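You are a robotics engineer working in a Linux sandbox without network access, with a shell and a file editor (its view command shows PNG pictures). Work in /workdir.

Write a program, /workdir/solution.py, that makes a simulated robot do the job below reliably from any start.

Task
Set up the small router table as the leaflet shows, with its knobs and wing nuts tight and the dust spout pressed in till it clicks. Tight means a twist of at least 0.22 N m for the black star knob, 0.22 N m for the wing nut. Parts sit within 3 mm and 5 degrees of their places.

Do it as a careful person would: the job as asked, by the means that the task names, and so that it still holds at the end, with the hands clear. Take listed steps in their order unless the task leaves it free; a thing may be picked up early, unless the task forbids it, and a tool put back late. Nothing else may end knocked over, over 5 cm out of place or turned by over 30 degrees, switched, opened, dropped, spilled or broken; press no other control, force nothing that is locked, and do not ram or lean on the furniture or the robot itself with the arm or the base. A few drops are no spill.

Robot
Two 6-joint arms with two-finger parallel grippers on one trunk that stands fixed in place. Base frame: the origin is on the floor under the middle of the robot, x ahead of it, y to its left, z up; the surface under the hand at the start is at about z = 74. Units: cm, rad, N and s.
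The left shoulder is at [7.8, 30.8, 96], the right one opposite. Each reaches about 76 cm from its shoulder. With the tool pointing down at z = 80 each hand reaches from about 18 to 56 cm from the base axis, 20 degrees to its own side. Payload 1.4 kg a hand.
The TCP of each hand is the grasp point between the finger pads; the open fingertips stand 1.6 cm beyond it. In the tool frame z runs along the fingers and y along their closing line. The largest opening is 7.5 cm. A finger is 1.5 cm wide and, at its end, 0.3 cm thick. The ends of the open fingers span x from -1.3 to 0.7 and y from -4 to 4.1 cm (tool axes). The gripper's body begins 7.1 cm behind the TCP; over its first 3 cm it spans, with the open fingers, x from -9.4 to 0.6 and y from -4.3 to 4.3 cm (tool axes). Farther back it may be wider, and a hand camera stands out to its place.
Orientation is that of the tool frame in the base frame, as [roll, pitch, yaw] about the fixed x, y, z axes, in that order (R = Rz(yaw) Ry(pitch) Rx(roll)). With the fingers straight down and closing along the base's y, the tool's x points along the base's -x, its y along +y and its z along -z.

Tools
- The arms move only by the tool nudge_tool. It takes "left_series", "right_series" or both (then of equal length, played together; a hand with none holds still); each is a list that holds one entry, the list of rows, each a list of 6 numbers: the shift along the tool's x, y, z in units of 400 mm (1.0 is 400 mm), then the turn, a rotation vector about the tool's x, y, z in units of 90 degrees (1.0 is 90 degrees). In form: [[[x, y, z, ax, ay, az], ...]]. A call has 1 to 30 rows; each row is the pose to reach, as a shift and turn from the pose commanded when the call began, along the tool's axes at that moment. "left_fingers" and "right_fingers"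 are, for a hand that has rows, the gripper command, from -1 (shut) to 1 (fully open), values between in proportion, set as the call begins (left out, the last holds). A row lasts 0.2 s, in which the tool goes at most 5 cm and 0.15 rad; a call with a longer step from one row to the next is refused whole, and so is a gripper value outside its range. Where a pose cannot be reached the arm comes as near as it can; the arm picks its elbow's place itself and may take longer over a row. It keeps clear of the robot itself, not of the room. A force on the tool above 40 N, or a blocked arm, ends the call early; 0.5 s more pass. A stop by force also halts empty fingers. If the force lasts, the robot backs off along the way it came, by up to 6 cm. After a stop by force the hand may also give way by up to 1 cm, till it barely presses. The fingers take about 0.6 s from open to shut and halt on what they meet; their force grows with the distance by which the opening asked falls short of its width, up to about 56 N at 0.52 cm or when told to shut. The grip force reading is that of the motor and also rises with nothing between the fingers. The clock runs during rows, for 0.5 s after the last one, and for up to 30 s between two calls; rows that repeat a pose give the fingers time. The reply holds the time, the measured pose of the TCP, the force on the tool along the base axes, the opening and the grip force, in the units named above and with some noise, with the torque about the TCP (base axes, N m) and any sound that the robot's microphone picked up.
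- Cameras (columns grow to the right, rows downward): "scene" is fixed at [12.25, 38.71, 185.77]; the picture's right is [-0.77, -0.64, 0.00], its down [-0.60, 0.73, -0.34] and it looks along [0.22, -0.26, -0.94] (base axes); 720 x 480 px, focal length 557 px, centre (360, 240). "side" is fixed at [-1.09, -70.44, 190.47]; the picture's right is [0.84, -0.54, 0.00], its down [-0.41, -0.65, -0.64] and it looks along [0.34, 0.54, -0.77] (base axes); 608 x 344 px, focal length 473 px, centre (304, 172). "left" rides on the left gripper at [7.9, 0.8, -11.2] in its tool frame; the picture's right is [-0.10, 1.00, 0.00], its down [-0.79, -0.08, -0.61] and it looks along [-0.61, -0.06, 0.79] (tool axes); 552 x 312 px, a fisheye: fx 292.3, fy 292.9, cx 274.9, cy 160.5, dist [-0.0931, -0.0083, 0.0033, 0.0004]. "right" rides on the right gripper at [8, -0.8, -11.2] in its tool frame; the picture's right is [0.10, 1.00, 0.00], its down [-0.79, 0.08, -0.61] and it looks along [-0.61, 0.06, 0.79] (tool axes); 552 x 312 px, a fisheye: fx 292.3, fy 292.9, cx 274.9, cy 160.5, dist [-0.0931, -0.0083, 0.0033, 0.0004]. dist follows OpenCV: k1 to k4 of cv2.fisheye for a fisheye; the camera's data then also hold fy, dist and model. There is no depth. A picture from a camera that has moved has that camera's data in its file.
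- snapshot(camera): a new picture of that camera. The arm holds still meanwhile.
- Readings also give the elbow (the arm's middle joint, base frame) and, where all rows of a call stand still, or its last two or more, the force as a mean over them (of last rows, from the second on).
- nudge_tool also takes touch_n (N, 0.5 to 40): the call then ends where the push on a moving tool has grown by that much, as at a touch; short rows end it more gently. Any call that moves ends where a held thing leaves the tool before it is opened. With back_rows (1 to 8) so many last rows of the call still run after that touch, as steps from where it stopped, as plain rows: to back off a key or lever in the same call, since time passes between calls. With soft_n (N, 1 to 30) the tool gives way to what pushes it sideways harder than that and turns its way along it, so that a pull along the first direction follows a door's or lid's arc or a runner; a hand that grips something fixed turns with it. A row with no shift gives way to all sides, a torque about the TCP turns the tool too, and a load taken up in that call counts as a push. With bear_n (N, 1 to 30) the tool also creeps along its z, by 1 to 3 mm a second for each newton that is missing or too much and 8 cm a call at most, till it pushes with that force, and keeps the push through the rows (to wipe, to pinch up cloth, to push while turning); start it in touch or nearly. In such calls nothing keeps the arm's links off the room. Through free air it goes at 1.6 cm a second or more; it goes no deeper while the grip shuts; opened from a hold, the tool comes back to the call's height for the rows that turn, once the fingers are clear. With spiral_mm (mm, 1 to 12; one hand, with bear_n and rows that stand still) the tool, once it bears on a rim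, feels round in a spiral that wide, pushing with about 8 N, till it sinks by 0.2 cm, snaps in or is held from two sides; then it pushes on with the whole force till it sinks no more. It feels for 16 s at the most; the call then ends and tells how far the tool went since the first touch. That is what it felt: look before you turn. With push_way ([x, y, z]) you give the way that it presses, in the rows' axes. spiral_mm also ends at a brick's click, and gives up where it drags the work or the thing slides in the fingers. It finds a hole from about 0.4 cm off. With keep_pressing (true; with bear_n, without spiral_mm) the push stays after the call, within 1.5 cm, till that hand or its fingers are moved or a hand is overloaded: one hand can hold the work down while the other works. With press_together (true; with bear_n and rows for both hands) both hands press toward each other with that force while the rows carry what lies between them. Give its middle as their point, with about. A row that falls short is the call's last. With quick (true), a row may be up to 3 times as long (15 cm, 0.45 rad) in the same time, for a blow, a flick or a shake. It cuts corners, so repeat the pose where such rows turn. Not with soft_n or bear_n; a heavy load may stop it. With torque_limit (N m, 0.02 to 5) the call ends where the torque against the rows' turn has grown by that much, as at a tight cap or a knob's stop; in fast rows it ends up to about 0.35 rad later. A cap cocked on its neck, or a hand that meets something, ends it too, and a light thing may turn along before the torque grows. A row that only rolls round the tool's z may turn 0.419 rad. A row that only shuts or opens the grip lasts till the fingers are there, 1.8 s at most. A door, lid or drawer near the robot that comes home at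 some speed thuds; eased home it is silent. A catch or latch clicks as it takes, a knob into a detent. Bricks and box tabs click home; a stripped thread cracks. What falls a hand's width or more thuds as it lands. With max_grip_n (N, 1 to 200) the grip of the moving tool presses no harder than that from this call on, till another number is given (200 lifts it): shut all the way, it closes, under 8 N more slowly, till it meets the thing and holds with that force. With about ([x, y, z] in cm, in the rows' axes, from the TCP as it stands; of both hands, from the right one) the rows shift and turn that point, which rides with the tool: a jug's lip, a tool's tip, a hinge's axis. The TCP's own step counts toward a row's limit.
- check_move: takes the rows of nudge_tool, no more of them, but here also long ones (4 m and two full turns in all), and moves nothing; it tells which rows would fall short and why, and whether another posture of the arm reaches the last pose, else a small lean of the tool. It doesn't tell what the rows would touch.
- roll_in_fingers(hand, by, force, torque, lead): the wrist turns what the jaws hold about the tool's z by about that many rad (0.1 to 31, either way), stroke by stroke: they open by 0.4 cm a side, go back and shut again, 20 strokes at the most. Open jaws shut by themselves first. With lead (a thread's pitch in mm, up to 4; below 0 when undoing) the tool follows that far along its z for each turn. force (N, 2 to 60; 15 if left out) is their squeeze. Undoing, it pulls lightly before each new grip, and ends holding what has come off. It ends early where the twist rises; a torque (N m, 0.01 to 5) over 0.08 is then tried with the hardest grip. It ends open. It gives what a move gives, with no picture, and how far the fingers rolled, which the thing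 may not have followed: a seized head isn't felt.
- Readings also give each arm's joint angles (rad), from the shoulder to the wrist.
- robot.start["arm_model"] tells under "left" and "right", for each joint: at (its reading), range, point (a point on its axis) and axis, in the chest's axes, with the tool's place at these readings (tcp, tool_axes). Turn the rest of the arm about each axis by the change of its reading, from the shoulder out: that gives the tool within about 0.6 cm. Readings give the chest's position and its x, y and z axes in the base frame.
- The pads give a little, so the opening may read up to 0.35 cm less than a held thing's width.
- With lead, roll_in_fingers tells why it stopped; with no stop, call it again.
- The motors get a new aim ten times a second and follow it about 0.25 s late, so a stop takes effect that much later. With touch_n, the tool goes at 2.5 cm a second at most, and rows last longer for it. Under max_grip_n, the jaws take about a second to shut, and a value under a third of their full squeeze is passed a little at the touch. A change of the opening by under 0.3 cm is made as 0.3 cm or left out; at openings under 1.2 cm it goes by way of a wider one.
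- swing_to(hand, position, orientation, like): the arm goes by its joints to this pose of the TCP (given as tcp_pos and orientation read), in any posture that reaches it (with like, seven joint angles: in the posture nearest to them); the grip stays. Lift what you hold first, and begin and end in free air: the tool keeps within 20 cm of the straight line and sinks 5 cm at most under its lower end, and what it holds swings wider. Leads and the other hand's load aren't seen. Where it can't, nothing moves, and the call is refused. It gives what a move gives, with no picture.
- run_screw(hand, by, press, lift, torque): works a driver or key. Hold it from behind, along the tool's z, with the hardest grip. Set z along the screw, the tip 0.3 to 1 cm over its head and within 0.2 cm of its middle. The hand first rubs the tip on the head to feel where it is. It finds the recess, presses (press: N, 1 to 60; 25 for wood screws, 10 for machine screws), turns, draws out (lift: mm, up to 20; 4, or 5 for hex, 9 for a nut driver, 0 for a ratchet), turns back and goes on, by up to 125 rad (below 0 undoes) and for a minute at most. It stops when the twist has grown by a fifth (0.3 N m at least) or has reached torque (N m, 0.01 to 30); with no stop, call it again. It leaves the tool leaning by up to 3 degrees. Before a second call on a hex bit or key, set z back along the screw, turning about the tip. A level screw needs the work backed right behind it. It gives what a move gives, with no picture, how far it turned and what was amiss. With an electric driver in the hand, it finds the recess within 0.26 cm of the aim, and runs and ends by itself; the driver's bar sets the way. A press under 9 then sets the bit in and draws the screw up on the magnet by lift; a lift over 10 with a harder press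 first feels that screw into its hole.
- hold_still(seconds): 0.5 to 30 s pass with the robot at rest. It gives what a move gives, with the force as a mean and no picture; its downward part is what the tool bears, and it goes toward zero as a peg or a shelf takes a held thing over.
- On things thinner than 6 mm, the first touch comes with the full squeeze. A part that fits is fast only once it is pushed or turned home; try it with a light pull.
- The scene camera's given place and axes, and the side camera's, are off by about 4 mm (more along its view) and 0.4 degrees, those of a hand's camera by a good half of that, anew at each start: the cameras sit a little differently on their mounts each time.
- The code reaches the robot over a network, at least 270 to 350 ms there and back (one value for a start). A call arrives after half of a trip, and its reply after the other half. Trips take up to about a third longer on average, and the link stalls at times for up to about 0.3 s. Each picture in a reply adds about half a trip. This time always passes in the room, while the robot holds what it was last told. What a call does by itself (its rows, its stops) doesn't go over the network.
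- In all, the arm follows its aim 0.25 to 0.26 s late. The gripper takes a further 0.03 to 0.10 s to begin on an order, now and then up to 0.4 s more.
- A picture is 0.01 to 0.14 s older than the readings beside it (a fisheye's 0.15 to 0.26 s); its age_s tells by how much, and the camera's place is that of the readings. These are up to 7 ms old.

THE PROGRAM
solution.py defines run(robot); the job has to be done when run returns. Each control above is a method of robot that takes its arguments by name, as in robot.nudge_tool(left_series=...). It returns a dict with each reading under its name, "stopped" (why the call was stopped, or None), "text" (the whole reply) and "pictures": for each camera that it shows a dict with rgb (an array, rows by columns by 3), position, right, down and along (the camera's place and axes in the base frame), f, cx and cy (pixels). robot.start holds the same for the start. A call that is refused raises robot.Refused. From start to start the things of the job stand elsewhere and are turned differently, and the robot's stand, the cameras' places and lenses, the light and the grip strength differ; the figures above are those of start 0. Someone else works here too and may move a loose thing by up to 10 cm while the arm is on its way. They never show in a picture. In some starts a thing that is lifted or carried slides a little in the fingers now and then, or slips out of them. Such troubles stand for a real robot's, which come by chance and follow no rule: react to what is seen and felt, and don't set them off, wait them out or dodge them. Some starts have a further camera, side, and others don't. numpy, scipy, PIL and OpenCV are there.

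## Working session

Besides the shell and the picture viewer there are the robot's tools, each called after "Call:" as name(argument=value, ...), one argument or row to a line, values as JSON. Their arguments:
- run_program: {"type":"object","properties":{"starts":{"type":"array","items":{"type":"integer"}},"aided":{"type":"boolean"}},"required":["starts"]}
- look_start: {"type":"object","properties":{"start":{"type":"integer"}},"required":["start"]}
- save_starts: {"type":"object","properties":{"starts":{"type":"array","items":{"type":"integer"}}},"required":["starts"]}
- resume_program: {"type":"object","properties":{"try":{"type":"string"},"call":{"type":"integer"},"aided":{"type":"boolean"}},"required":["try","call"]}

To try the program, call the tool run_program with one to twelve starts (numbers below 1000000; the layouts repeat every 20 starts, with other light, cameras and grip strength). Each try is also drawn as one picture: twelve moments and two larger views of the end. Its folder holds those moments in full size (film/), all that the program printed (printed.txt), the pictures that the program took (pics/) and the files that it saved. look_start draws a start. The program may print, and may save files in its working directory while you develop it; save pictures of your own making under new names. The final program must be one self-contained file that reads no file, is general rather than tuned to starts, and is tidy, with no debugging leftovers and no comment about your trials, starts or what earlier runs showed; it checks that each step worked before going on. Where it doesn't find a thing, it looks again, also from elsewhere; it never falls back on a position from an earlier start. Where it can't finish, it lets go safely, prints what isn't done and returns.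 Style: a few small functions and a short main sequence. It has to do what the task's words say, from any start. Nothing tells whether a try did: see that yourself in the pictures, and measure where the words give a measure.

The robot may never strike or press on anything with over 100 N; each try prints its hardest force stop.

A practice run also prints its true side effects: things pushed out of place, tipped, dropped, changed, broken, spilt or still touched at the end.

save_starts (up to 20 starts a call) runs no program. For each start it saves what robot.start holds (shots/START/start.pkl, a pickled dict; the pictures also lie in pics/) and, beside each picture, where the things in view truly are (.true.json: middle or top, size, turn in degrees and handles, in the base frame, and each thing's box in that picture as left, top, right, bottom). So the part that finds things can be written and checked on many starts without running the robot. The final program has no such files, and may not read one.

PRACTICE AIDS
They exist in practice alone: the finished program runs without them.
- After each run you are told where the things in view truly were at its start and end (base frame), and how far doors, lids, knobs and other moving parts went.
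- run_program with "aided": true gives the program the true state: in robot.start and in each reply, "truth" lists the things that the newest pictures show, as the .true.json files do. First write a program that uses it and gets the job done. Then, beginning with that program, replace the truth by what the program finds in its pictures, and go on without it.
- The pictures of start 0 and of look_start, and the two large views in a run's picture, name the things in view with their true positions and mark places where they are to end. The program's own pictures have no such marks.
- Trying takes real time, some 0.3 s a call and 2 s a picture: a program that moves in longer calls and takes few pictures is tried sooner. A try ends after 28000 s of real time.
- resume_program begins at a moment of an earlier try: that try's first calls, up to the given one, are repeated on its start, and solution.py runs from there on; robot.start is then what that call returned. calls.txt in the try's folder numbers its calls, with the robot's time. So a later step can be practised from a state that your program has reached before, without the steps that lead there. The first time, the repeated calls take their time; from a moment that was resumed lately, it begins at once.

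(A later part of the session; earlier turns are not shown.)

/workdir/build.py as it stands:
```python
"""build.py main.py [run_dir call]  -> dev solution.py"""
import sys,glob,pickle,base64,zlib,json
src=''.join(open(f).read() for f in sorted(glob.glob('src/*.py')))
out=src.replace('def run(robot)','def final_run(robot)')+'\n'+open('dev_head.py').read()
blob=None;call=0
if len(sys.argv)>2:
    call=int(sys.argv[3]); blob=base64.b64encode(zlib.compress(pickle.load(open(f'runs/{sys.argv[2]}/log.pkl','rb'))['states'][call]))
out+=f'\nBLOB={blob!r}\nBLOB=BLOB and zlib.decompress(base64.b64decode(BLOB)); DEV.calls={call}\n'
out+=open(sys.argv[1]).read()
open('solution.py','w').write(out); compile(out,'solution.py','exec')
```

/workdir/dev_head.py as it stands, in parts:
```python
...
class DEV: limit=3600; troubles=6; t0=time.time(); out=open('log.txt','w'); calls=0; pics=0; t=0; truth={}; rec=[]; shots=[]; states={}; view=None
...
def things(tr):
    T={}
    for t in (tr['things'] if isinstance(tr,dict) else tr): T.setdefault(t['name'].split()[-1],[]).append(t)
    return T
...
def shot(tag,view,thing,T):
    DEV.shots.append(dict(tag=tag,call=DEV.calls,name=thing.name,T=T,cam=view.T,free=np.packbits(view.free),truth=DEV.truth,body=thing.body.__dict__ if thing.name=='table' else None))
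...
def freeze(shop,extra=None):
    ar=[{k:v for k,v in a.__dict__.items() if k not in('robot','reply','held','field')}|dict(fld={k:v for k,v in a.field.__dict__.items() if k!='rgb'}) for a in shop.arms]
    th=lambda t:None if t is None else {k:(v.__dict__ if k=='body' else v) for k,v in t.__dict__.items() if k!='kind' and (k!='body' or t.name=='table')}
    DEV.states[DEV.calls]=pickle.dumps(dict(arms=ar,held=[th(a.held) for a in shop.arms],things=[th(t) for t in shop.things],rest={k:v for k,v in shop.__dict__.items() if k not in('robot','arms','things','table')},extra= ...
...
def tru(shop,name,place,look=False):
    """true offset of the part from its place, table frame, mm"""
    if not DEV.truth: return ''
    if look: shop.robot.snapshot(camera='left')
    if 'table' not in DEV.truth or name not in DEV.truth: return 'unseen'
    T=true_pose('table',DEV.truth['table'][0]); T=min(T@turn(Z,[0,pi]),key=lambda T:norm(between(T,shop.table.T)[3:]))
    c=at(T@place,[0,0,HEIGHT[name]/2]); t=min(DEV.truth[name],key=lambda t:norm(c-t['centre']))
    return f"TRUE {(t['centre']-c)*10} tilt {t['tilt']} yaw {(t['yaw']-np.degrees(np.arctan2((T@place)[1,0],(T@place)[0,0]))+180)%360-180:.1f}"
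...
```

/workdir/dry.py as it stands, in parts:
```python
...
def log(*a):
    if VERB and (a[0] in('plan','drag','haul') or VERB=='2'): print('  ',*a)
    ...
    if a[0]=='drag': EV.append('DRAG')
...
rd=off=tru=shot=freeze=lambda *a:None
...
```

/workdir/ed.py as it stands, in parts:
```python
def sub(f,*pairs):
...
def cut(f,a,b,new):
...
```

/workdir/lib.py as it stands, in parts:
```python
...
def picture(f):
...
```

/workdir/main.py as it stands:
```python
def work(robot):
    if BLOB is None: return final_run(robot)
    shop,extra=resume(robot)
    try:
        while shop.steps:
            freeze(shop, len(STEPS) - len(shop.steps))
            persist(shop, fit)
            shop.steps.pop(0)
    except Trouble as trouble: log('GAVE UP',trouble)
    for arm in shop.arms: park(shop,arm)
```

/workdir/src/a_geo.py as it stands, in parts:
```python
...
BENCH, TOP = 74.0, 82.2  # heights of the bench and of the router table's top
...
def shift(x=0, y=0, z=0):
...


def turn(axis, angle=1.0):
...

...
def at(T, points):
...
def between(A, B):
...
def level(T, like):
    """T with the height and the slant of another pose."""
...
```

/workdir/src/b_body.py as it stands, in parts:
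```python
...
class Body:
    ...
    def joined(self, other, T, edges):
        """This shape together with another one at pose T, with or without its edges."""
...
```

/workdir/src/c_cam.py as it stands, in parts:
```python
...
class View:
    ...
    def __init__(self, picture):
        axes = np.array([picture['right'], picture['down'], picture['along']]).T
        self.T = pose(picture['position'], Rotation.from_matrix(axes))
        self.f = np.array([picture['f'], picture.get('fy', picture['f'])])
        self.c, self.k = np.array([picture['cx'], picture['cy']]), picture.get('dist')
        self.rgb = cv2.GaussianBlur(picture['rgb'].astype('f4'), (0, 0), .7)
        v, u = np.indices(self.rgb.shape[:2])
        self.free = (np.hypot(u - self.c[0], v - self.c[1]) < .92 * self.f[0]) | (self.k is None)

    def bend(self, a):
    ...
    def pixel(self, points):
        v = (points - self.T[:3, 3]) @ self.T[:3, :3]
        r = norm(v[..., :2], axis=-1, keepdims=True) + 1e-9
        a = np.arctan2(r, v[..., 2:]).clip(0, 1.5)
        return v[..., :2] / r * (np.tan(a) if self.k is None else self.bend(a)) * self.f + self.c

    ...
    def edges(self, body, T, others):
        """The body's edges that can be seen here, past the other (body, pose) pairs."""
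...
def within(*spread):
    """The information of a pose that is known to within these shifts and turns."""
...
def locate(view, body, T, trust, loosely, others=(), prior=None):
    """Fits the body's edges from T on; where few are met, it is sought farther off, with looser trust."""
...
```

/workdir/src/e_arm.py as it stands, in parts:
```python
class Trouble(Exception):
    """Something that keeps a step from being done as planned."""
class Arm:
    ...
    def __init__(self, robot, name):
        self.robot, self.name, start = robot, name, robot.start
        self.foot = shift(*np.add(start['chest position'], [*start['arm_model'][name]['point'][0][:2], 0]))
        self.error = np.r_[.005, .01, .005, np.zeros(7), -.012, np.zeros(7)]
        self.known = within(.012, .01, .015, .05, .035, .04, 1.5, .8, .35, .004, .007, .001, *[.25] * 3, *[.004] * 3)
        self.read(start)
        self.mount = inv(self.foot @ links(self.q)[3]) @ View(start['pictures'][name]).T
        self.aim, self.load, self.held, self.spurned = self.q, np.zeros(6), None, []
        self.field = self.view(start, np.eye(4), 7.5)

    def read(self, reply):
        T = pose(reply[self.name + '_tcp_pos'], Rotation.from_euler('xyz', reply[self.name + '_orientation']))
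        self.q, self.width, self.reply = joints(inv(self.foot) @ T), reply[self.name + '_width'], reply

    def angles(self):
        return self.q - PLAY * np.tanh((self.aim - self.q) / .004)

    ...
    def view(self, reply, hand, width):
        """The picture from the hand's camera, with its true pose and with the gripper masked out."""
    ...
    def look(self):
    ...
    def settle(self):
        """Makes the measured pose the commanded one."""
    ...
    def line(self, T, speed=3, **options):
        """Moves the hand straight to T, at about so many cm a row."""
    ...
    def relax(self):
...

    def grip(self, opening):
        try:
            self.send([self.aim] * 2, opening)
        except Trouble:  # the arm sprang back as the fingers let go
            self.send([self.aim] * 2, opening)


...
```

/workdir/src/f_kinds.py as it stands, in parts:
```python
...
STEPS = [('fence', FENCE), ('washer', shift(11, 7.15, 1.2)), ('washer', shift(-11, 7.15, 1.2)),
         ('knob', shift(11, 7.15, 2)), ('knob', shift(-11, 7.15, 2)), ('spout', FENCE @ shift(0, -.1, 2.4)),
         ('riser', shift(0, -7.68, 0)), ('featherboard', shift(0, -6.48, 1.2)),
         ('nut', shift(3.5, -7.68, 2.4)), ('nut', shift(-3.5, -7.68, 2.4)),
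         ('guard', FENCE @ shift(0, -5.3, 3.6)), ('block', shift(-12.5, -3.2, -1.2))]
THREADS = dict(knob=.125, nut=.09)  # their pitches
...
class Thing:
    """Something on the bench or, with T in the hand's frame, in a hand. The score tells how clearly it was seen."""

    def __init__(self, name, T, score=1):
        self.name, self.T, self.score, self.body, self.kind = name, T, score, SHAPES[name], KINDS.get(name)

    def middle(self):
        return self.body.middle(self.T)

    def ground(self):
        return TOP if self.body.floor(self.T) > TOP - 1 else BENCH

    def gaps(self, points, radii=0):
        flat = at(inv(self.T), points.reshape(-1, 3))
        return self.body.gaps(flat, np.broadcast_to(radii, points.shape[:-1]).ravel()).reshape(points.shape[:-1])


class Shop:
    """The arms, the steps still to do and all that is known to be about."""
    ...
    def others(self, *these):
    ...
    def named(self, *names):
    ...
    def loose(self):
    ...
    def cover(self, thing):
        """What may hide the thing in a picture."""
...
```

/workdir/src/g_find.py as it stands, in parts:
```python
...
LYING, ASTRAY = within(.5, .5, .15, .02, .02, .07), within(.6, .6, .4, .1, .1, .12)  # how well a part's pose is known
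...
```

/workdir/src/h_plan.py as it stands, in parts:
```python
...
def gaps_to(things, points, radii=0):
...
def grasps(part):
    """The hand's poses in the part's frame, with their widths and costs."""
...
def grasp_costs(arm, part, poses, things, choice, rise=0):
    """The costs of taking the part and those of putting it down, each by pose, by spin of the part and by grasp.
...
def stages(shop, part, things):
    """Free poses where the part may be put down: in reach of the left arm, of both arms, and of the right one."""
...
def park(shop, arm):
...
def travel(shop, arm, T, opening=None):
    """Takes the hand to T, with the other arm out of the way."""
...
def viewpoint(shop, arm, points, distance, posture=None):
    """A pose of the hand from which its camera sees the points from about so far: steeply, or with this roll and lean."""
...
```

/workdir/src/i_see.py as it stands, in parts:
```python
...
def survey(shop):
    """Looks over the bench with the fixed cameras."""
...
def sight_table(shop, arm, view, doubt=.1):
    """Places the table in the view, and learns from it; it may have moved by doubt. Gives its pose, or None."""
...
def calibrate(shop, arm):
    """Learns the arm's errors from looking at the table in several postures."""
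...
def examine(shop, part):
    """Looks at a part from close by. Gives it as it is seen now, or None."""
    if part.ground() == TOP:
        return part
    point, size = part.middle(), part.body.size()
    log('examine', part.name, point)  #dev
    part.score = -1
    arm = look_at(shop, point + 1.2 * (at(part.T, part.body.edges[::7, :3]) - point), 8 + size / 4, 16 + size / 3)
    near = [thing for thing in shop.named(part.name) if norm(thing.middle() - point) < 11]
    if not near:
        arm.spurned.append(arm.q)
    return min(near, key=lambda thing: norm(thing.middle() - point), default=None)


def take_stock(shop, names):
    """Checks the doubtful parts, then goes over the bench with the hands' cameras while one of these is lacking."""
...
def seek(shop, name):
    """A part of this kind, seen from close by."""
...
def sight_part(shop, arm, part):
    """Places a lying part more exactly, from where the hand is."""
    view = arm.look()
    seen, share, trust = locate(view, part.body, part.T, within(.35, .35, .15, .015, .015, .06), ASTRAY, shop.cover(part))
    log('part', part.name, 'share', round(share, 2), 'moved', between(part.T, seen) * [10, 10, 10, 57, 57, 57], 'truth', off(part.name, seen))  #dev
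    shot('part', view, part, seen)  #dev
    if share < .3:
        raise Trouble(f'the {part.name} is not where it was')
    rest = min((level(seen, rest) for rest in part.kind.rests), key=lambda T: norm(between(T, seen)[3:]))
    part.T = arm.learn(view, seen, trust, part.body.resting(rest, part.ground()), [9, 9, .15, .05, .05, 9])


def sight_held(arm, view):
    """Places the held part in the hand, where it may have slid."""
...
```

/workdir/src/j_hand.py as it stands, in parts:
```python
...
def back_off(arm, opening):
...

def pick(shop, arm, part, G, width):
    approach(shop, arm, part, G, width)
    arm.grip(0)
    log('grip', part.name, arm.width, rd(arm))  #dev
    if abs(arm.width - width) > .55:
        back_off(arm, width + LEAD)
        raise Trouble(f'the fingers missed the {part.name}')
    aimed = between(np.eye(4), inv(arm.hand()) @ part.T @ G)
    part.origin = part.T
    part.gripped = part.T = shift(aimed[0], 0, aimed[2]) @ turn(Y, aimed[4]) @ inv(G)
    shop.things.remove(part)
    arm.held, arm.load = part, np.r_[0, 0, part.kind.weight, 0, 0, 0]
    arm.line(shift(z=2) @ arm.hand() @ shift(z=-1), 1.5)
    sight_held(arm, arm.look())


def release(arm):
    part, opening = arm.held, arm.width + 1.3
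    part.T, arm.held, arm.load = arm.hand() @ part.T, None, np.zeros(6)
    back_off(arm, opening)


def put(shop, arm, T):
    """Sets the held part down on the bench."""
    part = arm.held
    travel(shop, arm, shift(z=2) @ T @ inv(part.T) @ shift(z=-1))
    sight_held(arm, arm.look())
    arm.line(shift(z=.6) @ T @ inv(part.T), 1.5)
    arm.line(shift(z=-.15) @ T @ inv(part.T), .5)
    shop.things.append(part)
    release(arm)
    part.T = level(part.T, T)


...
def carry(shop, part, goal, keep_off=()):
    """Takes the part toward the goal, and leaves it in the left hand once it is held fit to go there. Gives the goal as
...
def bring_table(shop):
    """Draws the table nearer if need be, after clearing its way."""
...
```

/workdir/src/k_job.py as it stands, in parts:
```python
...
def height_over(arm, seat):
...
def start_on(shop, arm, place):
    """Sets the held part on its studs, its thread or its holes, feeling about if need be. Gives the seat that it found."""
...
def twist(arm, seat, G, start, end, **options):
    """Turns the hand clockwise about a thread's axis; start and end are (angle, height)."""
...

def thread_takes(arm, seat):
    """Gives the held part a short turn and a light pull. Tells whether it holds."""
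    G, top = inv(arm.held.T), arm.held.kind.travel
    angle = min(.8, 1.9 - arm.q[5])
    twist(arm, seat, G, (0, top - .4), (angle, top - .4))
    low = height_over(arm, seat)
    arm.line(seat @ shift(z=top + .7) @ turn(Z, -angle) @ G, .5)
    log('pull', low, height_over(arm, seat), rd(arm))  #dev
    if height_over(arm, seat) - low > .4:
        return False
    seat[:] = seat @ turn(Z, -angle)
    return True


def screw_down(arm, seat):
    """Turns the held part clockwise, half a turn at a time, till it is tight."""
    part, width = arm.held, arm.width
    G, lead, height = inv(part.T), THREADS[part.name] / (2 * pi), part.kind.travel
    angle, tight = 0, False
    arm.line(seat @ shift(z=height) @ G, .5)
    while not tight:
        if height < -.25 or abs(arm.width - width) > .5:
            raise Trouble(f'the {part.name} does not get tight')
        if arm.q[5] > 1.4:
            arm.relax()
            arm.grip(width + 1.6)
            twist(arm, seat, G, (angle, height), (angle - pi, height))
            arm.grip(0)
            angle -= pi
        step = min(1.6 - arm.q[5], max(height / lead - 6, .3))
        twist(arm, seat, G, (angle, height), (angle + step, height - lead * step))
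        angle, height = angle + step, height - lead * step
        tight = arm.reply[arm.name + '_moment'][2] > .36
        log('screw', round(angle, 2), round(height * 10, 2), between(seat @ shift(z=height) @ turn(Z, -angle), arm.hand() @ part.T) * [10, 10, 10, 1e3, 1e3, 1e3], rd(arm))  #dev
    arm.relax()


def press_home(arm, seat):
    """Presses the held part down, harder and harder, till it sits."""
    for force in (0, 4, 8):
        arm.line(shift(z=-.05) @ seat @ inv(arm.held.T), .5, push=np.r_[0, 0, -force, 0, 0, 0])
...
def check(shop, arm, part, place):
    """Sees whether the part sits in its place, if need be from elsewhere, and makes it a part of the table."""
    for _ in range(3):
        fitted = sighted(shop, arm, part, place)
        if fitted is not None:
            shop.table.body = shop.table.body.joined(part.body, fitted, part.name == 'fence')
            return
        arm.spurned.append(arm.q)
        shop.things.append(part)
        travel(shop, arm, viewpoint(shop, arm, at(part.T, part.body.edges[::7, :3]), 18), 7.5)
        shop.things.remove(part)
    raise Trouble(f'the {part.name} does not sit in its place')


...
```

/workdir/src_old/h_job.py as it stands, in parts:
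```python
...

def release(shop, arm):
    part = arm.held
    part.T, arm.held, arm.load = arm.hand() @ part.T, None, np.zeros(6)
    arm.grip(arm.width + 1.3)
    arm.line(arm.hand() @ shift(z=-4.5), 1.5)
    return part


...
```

```bash
cd /workdir && cat > /tmp/e.py <<'E'
from ed import *
sub('src/c_cam.py', "picture.get('dist')\n", "list(picture.get('dist', []))\n",
    "| (self.k is None)", "| (not self.k)",
    "(np.tan(a) if self.k is None else self.bend(a))", "(self.bend(a) if self.k else np.tan(a))")
sub('src/e_arm.py', """reply[self.name + '_width'], reply
""", """reply[self.name + '_width'], reply
        if self.held and 'snap' in str(reply.get('heard')):
            self.held.clicked = True
""", """        self.read(start)
""", """        self.load, self.held, self.spurned = np.zeros(6), None, []
        self.read(start)
""", """        self.aim, self.load, self.held, self.spurned = self.q, np.zeros(6), None, []
        self.field = self.view(start, np.eye(4), 7.5)
""", """        self.aim, self.field = self.q, self.view(start, np.eye(4), 7.5)
""", """    def grip(self, opening):""", '''    def holds(self):
        """Tells whether what the fingers grip stands a light pull."""
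        start = self.hand()
        self.line(shift(z=.8) @ start, .5)
        log('pull', self.hand()[2, 3] - start[2, 3], rd(self))  #dev
        if self.hand()[2, 3] - start[2, 3] > .4:
            return False
        self.line(start, .5)
        return True

    def grip(self, opening):''')
sub('src/f_kinds.py', """    \"\"\"Something on the bench or, with T in the hand's frame, in a hand. The score tells how clearly it was seen.\"\"\"
""", """    \"\"\"Something on the bench or, with T in the hand's frame, in a hand. The score tells how clearly it was seen.\"\"\"
    fast = clicked = False  # on its way home, it no longer comes off; it has clicked home
    turned = 0  # how far it has been screwed on
""")
sub('src/i_see.py', """    if share < .3:
        raise Trouble(f'the {part.name} is not where it was')
""", """    if share < .3:
        part.score = -1
        raise Trouble(f'the {part.name} is not where it was')
""", """    if part.ground() == TOP:
        return part
    point, size""", """    if part.ground() == TOP:
        return part if part.score > 0 else shop.things.remove(part)
    point, size""")
sub('src/j_hand.py', """def pick(shop, arm, part, G, width):
    approach""", """def seize(shop, arm, part, G, width):
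    approach""", """    arm.held, arm.load = part, np.r_[0, 0, part.kind.weight, 0, 0, 0]
    arm.line(shift(z=2)""", """    arm.held, arm.load = part, np.r_[0, 0, part.kind.weight, 0, 0, 0]


def pick(shop, arm, part, G, width):
    seize(shop, arm, part, G, width)
    arm.line(shift(z=2)""", """def release(arm):
    part, opening = arm.held, arm.width + 1.3
    part.T, arm.held, arm.load = arm.hand() @ part.T, None, np.zeros(6)
""", """def release(shop, arm):
    part, opening = arm.held, arm.width + 1.3
    part.T, arm.held, arm.load = arm.hand() @ part.T, None, np.zeros(6)
    shop.things.append(part)
""", """    shop.things.append(part)
    release(arm)
""", """    release(shop, arm)
""")
cut('src/k_job.py', 'def thread_takes', None, '''def thread_takes(arm, seat):
    """Gives the held part a short turn and a light pull. Tells whether it holds."""
    height = arm.held.kind.travel - .4
    twist(arm, seat, inv(arm.held.T), (0, height), (min(.8, 1.9 - arm.q[5]), height))
    arm.relax()
    return arm.holds()


def screw_down(arm, seat):
    """Turns the held part clockwise, half a turn at a time, till it is tight."""
    part, width = arm.held, arm.width
    G, lead = inv(part.T), THREADS[part.name] / (2 * pi)
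    seat = seat @ turn(Z, between(seat, arm.hand() @ part.T)[5])
    angle, height, tight = 0, part.kind.travel - lead * part.turned, False
    arm.line(seat @ shift(z=height) @ G, .5)
    while not tight:
        if height < -.25 or abs(arm.width - width) > .5:
            raise Trouble(f'the {part.name} does not get tight')
        if arm.q[5] > 1.4:
            arm.relax()
            arm.grip(width + 1.6)
            twist(arm, seat, G, (angle, height), (angle - pi, height))
            arm.grip(0)
            angle -= pi
        step = min(1.6 - arm.q[5], max(height / lead - 6, .3))
        part.turned += step
        twist(arm, seat, G, (angle, height), (angle + step, height - lead * step))
        angle, height = angle + step, height - lead * step
        tight = arm.reply[arm.name + '_moment'][2] > .36
        log('screw', round(angle, 2), round(height * 10, 2), between(seat @ shift(z=height) @ turn(Z, -angle), arm.hand() @ part.T) * [10, 10, 10, 1e3, 1e3, 1e3], rd(arm))  #dev
    arm.relax()


def press_home(arm, seat):
    """Presses the held part down, harder and harder, till it sits."""
    for force in (0, 4, 8):
        arm.line(shift(z=-.05) @ seat @ inv(arm.held.T), .5, push=np.r_[0, 0, -force, 0, 0, 0])
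        log('press', force, between(seat, arm.hand() @ arm.held.T) * [10, 10, 10, 1e3, 1e3, 1e3], rd(arm))  #dev
        if height_over(arm, seat) < .15:
            return arm.relax()
    raise Trouble(f'the {arm.held.name} does not go home')


def snap_in(arm, seat):
    """Presses the held spout down till it clicks. Before each series of pushes the fingers let it straighten."""
    arm.line(seat @ inv(arm.held.T), .5, push=np.r_[0, 0, -3, 0, 0, 0])
    for _ in range(4):
        arm.relax()
        arm.grip(arm.width + 1)
        arm.grip(0)
        hand = arm.hand()
        for force in (10, 18, 22, 26, 30):
            if not arm.held.clicked:
                arm.line(hand, .5, push=np.r_[0, 0, -force, 0, 0, 0])
                log('press', force, between(hand, arm.hand()) * [10, 10, 10, 1e3, 1e3, 1e3], rd(arm), arm.reply.get('heard'))  #dev
        arm.line(hand)
        if arm.held.clicked:
            return
    raise Trouble('the spout does not click')


def sits(shop, arm, part, place):
    """Tells whether the hand's camera shows the part in its place."""
    view, part.T = arm.look(), shop.table.T @ place
    table = sight_table(shop, arm, view)
    if table is None:
        return False
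    seen, share, _ = locate(view, part.body, table @ place, within(.2, .2, .15, .02, .02, .1), ASTRAY, shop.cover(part))
    log('check', part.name, round(share, 2), between(table @ place, seen) * [10, 10, 10, 57, 57, 57], tru(shop, part.name, place))  #dev
    shot('check', view, part, seen)  #dev
    return share > .3 and norm(between(table @ place, seen)[:3]) < .35


def check(shop, arm, part, place):
    """Sees whether the part sits in its place, if need be from elsewhere."""
    for _ in range(3):
        if sits(shop, arm, part, place):
            return
        arm.spurned.append(arm.q)
        travel(shop, arm, viewpoint(shop, arm, at(part.T, part.body.edges[::7, :3]), 18), 7.5)
    raise Trouble(f'the {part.name} does not sit in its place')


def take_over(shop, arm, part, place):
    """Grips a part that was left on its way home. Gives its seat."""
    choice = grasps(part)
    costs = grasp_costs(arm, part, part.T[None], shop.others(part), choice, .1)[0, 0]
    spin, g = np.unravel_index(costs.argmin(), costs.shape)
    seize(shop, arm, part, part.kind.spins[spin] @ choice[0][g], choice[1][g])
    seat = level(arm.hand() @ part.T, shop.table.T @ place)
    return shift(*(shop.table.T @ place)[:3, 3] - seat[:3, 3]) @ seat


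def fit(shop):
    """Does the next step, and makes the part one with the table."""
    (name, place), arm = shop.steps[0], shop.arms[0]
    begun = [part for part in shop.named(name) if part.fast]
    if not begun:
        bring_table(shop)
        place = inv(shop.table.T) @ carry(shop, seek(shop, name), shop.table.T @ place)
        freeze(shop, ('held', place))  #dev
    seat = take_over(shop, arm, begun[0], place) if begun else start_on(shop, arm, place)
    part = arm.held
    dict(knob=screw_down, nut=screw_down, spout=snap_in).get(name, press_home)(arm, seat)
    release(shop, arm)
    if name in THREADS:
        place = place @ turn(Z, between(shop.table.T @ place, part.T)[5])
    elif not part.clicked:
        check(shop, arm, part, place)
    log('DONE', name, tru(shop, name, place, True))  #dev
    shop.things.remove(part)
    shop.table.body = shop.table.body.joined(part.body, place, name == 'fence')


def set_aside(shop, arm):
    """Puts the held part down where there is room; one that does not come off the table stays there."""
    part = arm.held
    part.fast = arm.holds()
    if part.fast:
        return release(shop, arm)
    part.turned = 0
    arm.line(shift(z=3) @ arm.hand(), 1)
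    poses = np.array([part.origin, *stages(shop, part, shop.things)])
    costs = grasp_costs(arm, part, poses, shop.things, (inv(part.T)[None], np.array([arm.width]), np.zeros(1)))[1, ..., 0]
    stage, spin = np.unravel_index(costs.argmin(), costs.shape)
    put(shop, arm, poses[stage] @ part.kind.spins[spin])


def let_go(shop, arm):
    """Empties the hand and draws it back."""
    arm.settle()
    with suppress(Trouble):
        if arm.held and arm.width > .6:
            set_aside(shop, arm)
    arm.held, arm.load = None, np.zeros(6)
    with suppress(Trouble):
        if gaps_to(shop.things, arm.hand()[:3, 3]) < 3 or arm.hand()[2, 3] < BENCH + 6:
            back_off(arm, arm.width + 1.5)
    arm.settle()


def persist(shop, step):
    """Does a step; after any trouble it lets go, looks over the bench and tries again."""
    for arm in shop.arms:
        arm.spurned = []
    for attempt in range(6):
        try:
            if attempt:
                survey(shop)
            return step(shop)
        except Exception as error:
            log('TROUBLE', error if isinstance(error, Trouble) else traceback.format_exc())  #dev
            reason = str(error)
        for arm in shop.arms:
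            arm.spurned.append(arm.q)
            let_go(shop, arm)
    raise Trouble(reason)


def get_ready(shop):
    for arm in shop.arms:
        arm.settle()
    survey(shop)
    for arm in shop.arms:
        calibrate(shop, arm)
    take_stock(shop, dict(STEPS))
    leftmost = max(at(thing.T, thing.body.edges[:, :3])[:, 1].max() for thing in shop.loose() + [shop.table])
    shop.things.append(Thing('stores', shift(0, leftmost + 5, BENCH)))


def run(robot):
    shop = Shop(robot)
    try:
        persist(shop, get_ready)
        while shop.steps:
            freeze(shop, len(STEPS) - len(shop.steps))  #dev
            persist(shop, fit)
            shop.steps.pop(0)
    except Trouble as trouble:
        log('GAVE UP', trouble)  #dev
        print(f'Stopped, as {trouble}. Not done:', ', '.join(name for name, _ in shop.steps))
    for arm in shop.arms:
        with suppress(Trouble):
            park(shop, arm)
''')
sub('src/j_hand.py', """    travel(shop, arm, shift(z=2) @ T @ inv(part.T) @ shift(z=-1))
    sight_held(arm, arm.look())
""", """    travel(shop, arm, shift(z=2) @ T @ inv(part.T) @ shift(z=-1))
    with suppress(Trouble):
        sight_held(arm, arm.look())
""")
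E
python3 /tmp/e.py 2>&1 || PYTHONPATH=. python3 /tmp/e.py; cat dry.py | head -80; grep -n "release(\|pick(" src/*.py
```

```text
Traceback (most recent call last):
  File "/tmp/e.py", line 2, in <module>
    sub('src/c_cam.py', "picture.get('dist')\n", "list(picture.get('dist', []))\n",
    ~~~^^^^^^^^^^^^^^^^^^^^^^^^^^^^^^^^^^^^^^^^^^^^^^^^^^^^^^^^^^^^^^^^^^^^^^^^^^^^
  File "/workdir/ed.py", line 2, in sub
    p=f'/workdir/src/{f}.py'; s=open(p).read()
                                ~~~~^^^
FileNotFoundError: [Errno 2] No such file or directory: '/workdir/src/src/c_cam.py.py'
exec(open('lib.py').read())
import types,time,traceback,os
VERB=os.environ.get('V')
def log(*a):
    if VERB and (a[0] in('plan','drag','haul') or VERB=='2'): print('  ',*a)
    if a[0]=='plan': EV.append(a[1][:4]+('!' if isinstance(a[2],str) else a[6][0]+f'{a[5]:.0f}'))
    if a[0]=='drag': EV.append('DRAG')
    if a[0]=='haul': EV.append(f'HAUL{a[2][:2].round()}y{a[8]:.0f}e{a[10]:.0f}{a[11] or ""}')
rd=off=tru=shot=freeze=lambda *a:None
def follow(s,path,push=0,rest=1,opening=None,**o):
    if np.isinf(strain(np.array(path))).any(): EV.append('LIMIT')
    s.q=s.aim=np.array(path[-1]); s.width=opening or s.width; s.reply={'left_moment':[0,0,1],'heard':'snap'}
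Arm.follow=follow; Arm.look=lambda s:None; Arm.settle=lambda s:None
def grip(s,o): s.width=o or W[0]
Arm.grip=grip; W=[0]
_pick=pick
def pick(shop,arm,part,G,width): W[0]=width; _pick(shop,arm,part,G,width)
sight_part=sight_held=lambda *a:None
sight_table=lambda shop,*a:shop.table.T
def examine(shop,part):
    p=part.middle(); arm=shop.nearest(p); travel(shop,arm,viewpoint(shop,arm,p+1.2*(at(part.T,part.body.edges[::7,:3])-p),16+norm(np.ptp(part.body.edges[:,:3],axis=0))/3),7.5); e=arm.camera()[:3,3]-p; VIEWS.append(f'{np.degrees(np.arccos(unit(e)[2])):.0f}/{norm(e):.0f}'); return part
thread_takes=lambda *a:True
def check(shop,arm,part,place): shop.table.body=shop.table.body.joined(part.body,place,part.name=='fence')
CACHE=pickle.load(open('dry.pkl','rb')) if os.path.exists('dry.pkl') else {}
for st in map(int,sys.argv[1:]):
    S=pickle.load(open(f'shots/{st}/start.pkl','rb')); tr=all_truth(st); EV=[]; VIEWS=[]; t0=time.time()
    shop=Shop(types.SimpleNamespace(start=S))
    if st not in CACHE:
        v=View(S['pictures']['scene']); b=bench_outline(v); L=find(v,['leaflet'],b)[0]; v.blank(L.body,L.T); R=find(v,['rack'],b)
        CACHE[st]=b,L.T,R[0].T if R else None; pickle.dump(CACHE,open('dry.pkl','wb'))
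    shop.bench,L,R=CACHE[st]
    shop.things+=[Thing(k,true_pose(k,t)) for k,ts in tr.items() for t in ts if k in HEIGHT or k=='table']+[Thing('leaflet',L)]+([Thing('rack',R)] if R is not None else [])
    shop.table=shop.named('table')[0]
    shop.things.append(Thing('stores',shift(0,5+max(at(t.T,t.body.edges[:,:3])[:,1].max() for t in shop.loose()),BENCH)))
    if os.environ.get('CACHE'): continue
    try:
        while shop.steps: fit(shop); shop.steps.pop(0)
    except Trouble as e: EV.append(f'TROUBLE {e}')
    print(st,*EV,*(VIEWS if VERB else []),f'{time.time()-t0:.0f}s',flush=True)
src/j_hand.py:19:def pick(shop, arm, part, G, width):
src/j_hand.py:35:def release(arm):
src/j_hand.py:49:    release(arm)
src/j_hand.py:109:            pick(shop, arm, part, G, width)
src/k_job.py:160:    release(arm)Traceback (most recent call last):
  File "/tmp/e.py", line 2, in <module>
    sub('src/c_cam.py', "picture.get('dist')\n", "list(picture.get('dist', []))\n",
    ~~~^^^^^^^^^^^^^^^^^^^^^^^^^^^^^^^^^^^^^^^^^^^^^^^^^^^^^^^^^^^^^^^^^^^^^^^^^^^^
        "| (self.k is None)", "| (not self.k)",
        ^^^^^^^^^^^^^^^^^^^^^^^^^^^^^^^^^^^^^^^
        "(np.tan(a) if self.k is None else self.bend(a))", "(self.bend(a) if self.k else np.tan(a))")
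        ^^^^^^^^^^^^^^^^^^^^^^^^^^^^^^^^^^^^^^^^^^^^^^^^^^^^^^^^^^^^^^^^^^^^^^^^^^^^^^^^^^^^^^^^^^^^^
  File "/workdir/ed.py", line 2, in sub
    p=f'/workdir/src/{f}.py'; s=open(p).read()
                                ~~~~^^^
FileNotFoundError: [Errno 2] No such file or directory: '/workdir/src/src/c_cam.py.py'
```

```bash
cd /workdir && sed -i "s#'src/\([a-z_]*\)\.py'#'\1'#g" /tmp/e.py && PYTHONPATH=. python3 /tmp/e.py && sed -i 's/^def check(shop,arm,part,place).*/check=lambda *a:None; snap_in=lambda *a:None/' dry.py && (time python3 dry.py 1) && cat > main_s.py <<'E'
DEV.limit=600
exec(open('/dev/null').read()) if False else None
E
cat main.py > main_s.py; echo "DEV.limit=650; DEV.troubles=3" >> main_s.py; python3 build.py main_s.py
```

```text
1 fencl2 fencl2 washl2 washl4 washl2 knobl2 knobr3 knobl2 spoul10 spour4 spoul2 risel2 featl2 nutr6 nutr4 nutl2 nutr6 nutr4 nutl2 guarl3 blocl2 68s
real	1m8.332s
user	2m6.396s
sys	0m2.849s
```

Call:
run_program(
  starts=[2,7,11],
  aided=true,
)

```text
start 2: the program ran to its end; ended at 651 s after 137 calls; force stops 2, the hardest at 40 N; side effects: none; picture: runs/027_start2/film.png
truly, at the start (base frame, cm): small router table middle [35.3, 16.8, 79.6], turned -92.0 degrees; router fence middle [37.6, 41.8, 76.4], turned 1.0 degrees; orange bit guard middle [53.3, -17.9, 76.1], turned -151.0 degrees; red stop block middle [29.1, -7.9, 75.8], turned -37.0 degrees; wooden riser middle [37.4, 71.4, 74.6], turned -172.0 degrees; yellow featherboard middle [48.4, 62.0, 74.6], turned -158.0 degrees; thick white washer middle [51.4, 10.4, 74.4], turned -52.0 degrees; thick white washer middle [22.3, -4.4, 74.4], turned -9.0 degrees; black dust spout middle [61.8, 56.2, 75.9], turned 148.0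 degrees; black star knob middle [37.0, -11.2, 75.3], turned -117.0 degrees; wing nut middle [51.4, -29.5, 74.7], turned -52.0 degrees; black star knob middle [32.0, -19.6, 75.3], turned 45.0 degrees; wing nut middle [25.6, -18.3, 74.7], turned 177.0 degrees; router table leaflet middle [64.3, 17.0, 96.3], turned -90.0 degrees
truly, at the end (base frame, cm): small router table middle [35.3, 16.8, 79.6], turned -92.0 degrees; router fence middle [37.6, 41.8, 76.4], turned 1.0 degrees; orange bit guard middle [53.3, -17.9, 76.1], turned -151.0 degrees; red stop block middle [29.1, -7.9, 75.8], turned -37.0 degrees; wooden riser middle [37.4, 71.4, 74.6], turned -172.0 degrees; yellow featherboard middle [48.4, 62.0, 74.6], turned -158.0 degrees; thick white washer middle [51.4, 10.4, 74.4], turned -52.0 degrees; thick white washer middle [22.3, -4.4, 74.4], turned -9.0 degrees; black dust spout middle [61.8, 56.2, 75.9], turned 148.0 degrees; black star knob middle [37.0, -11.2, 75.3], turned -117.0 degrees; wing nut middle [51.4, -29.5, 74.7], turned -52.0 degrees; black star knob middle [32.0, -19.6, 75.3], turned 45.0 degrees; wing nut middle [25.6, -18.3, 74.7], turned 177.0 degrees; router table leaflet middle [65.4, 16.0, 96.3], turned -90.0 degrees; green hose plug middle [25.5, 84.4, 74.7], turned 90.0 degrees

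start 7: the program ran to its end; ended at 656 s after 266 calls; force stops 0; side effects: none; picture: runs/027_start7/film.png
truly, at the start (base frame, cm): small router table middle [49.9, 24.1, 79.6], turned -87.0 degrees; router fence middle [49.1, 47.2, 76.4], turned -1.0 degrees; orange bit guard middle [39.8, -21.1, 75.3], turned -126.0 degrees; red stop block middle [63.9, -21.1, 75.8], turned -20.0 degrees; wooden riser middle [40.9, 68.2, 74.6], turned 80.0 degrees; yellow featherboard middle [52.5, 62.7, 74.6], turned -110.0 degrees; thick white washer middle [50.7, -8.1, 74.4], turned -106.0 degrees; thick white washer middle [34.2, 5.9, 74.4], turned 132.0 degrees; black dust spout middle [62.6, 60.6, 75.9], turned 179.0 degrees; black star knob middle [44.5, -5.6, 75.3], turned -49.0 degrees; wing nut middle [36.1, -3.7, 74.7], turned 97.0 degrees; black star knob middle [47.9, 3.0, 75.3], turned 65.0 degrees; wing nut middle [44.6, -13.4, 74.7], turned -75.0 degrees
truly, at the end (base frame, cm): small router table middle [44.9, 27.4, 79.6], turned -90.0 degrees; router fence middle [50.2, 27.4, 84.6], turned -90.0 degrees; orange bit guard middle [39.8, -21.1, 75.3], turned -126.0 degrees; red stop block middle [63.9, -21.1, 75.8], turned -20.0 degrees; wooden riser middle [40.9, 68.2, 74.6], turned 80.0 degrees; yellow featherboard middle [52.5, 62.7, 74.6], turned -110.0 degrees; thick white washer middle [52.0, 38.4, 83.8], turned -116.0 degrees; thick white washer middle [52.1, 16.4, 83.8], turned 149.0 degrees; black dust spout middle [62.6, 60.6, 75.9], turned 179.0 degrees; black star knob middle [44.5, -5.6, 75.3], turned -49.0 degrees; wing nut middle [36.1, -3.7, 74.7], turned 97.0 degrees; black star knob middle [52.2, 16.4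, 85.6], turned -77.0 degrees; wing nut middle [44.6, -13.4, 74.7], turned -75.0 degrees; router table leaflet middle [74.3, 22.0, 96.3], turned -90.0 degrees

start 11: the program ran to its end; ended at 655 s after 159 calls; force stops 0; side effects: none; picture: runs/027_start11/film.png
truly, at the start (base frame, cm): small router table middle [44.8, 32.2, 79.6], turned -84.0 degrees; router fence middle [50.1, 58.3, 76.4], turned 7.0 degrees; orange bit guard middle [44.7, -3.2, 75.3], turned 122.0 degrees; red stop block middle [63.1, 9.5, 75.8], turned -171.0 degrees; wooden riser middle [36.2, 74.2, 74.6], turned 59.0 degrees; yellow featherboard middle [48.7, 77.5, 74.6], turned -56.0 degrees; thick white washer middle [44.6, -6.3, 74.4], turned -24.0 degrees; thick white washer middle [33.8, 8.5, 74.4], turned -107.0 degrees; black dust spout middle [72.4, 65.0, 75.9], turned -51.0 degrees; black star knob middle [47.3, 8.3, 75.3], turned 99.0 degrees; wing nut middle [35.1, -4.0, 74.7], turned -42.0 degrees; black star knob middle [49.2, -12.9, 75.3], turned 91.0 degrees; wing nut middle [35.4, -14.9, 74.7], turned -23.0 degrees
truly, at the end (base frame, cm): small router table middle [44.8, 32.2, 79.6], turned -84.0 degrees; router fence middle [50.0, 32.8, 84.6], turned -84.0 degrees; orange bit guard middle [44.7, -3.2, 75.3], turned 122.0 degrees; red stop block middle [63.1, 9.5, 75.8], turned -171.0 degrees; wooden riser middle [36.2, 74.2, 74.6], turned 59.0 degrees; yellow featherboard middle [48.7, 77.5, 74.6], turned -56.0 degrees; thick white washer middle [44.6, -6.3, 74.4], turned -24.0 degrees; thick white washer middle [53.2, 22.0, 83.8], turned -67.0 degrees; black dust spout middle [72.4, 65.0, 75.9], turned -51.0 degrees; black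 star knob middle [47.3, 8.3, 75.3], turned 99.0 degrees; wing nut middle [35.1, -4.0, 74.7], turned -42.0 degrees; black star knob middle [49.2, -12.9, 75.3], turned 91.0 degrees; wing nut middle [35.4, -14.9, 74.7], turned -23.0 degrees
```

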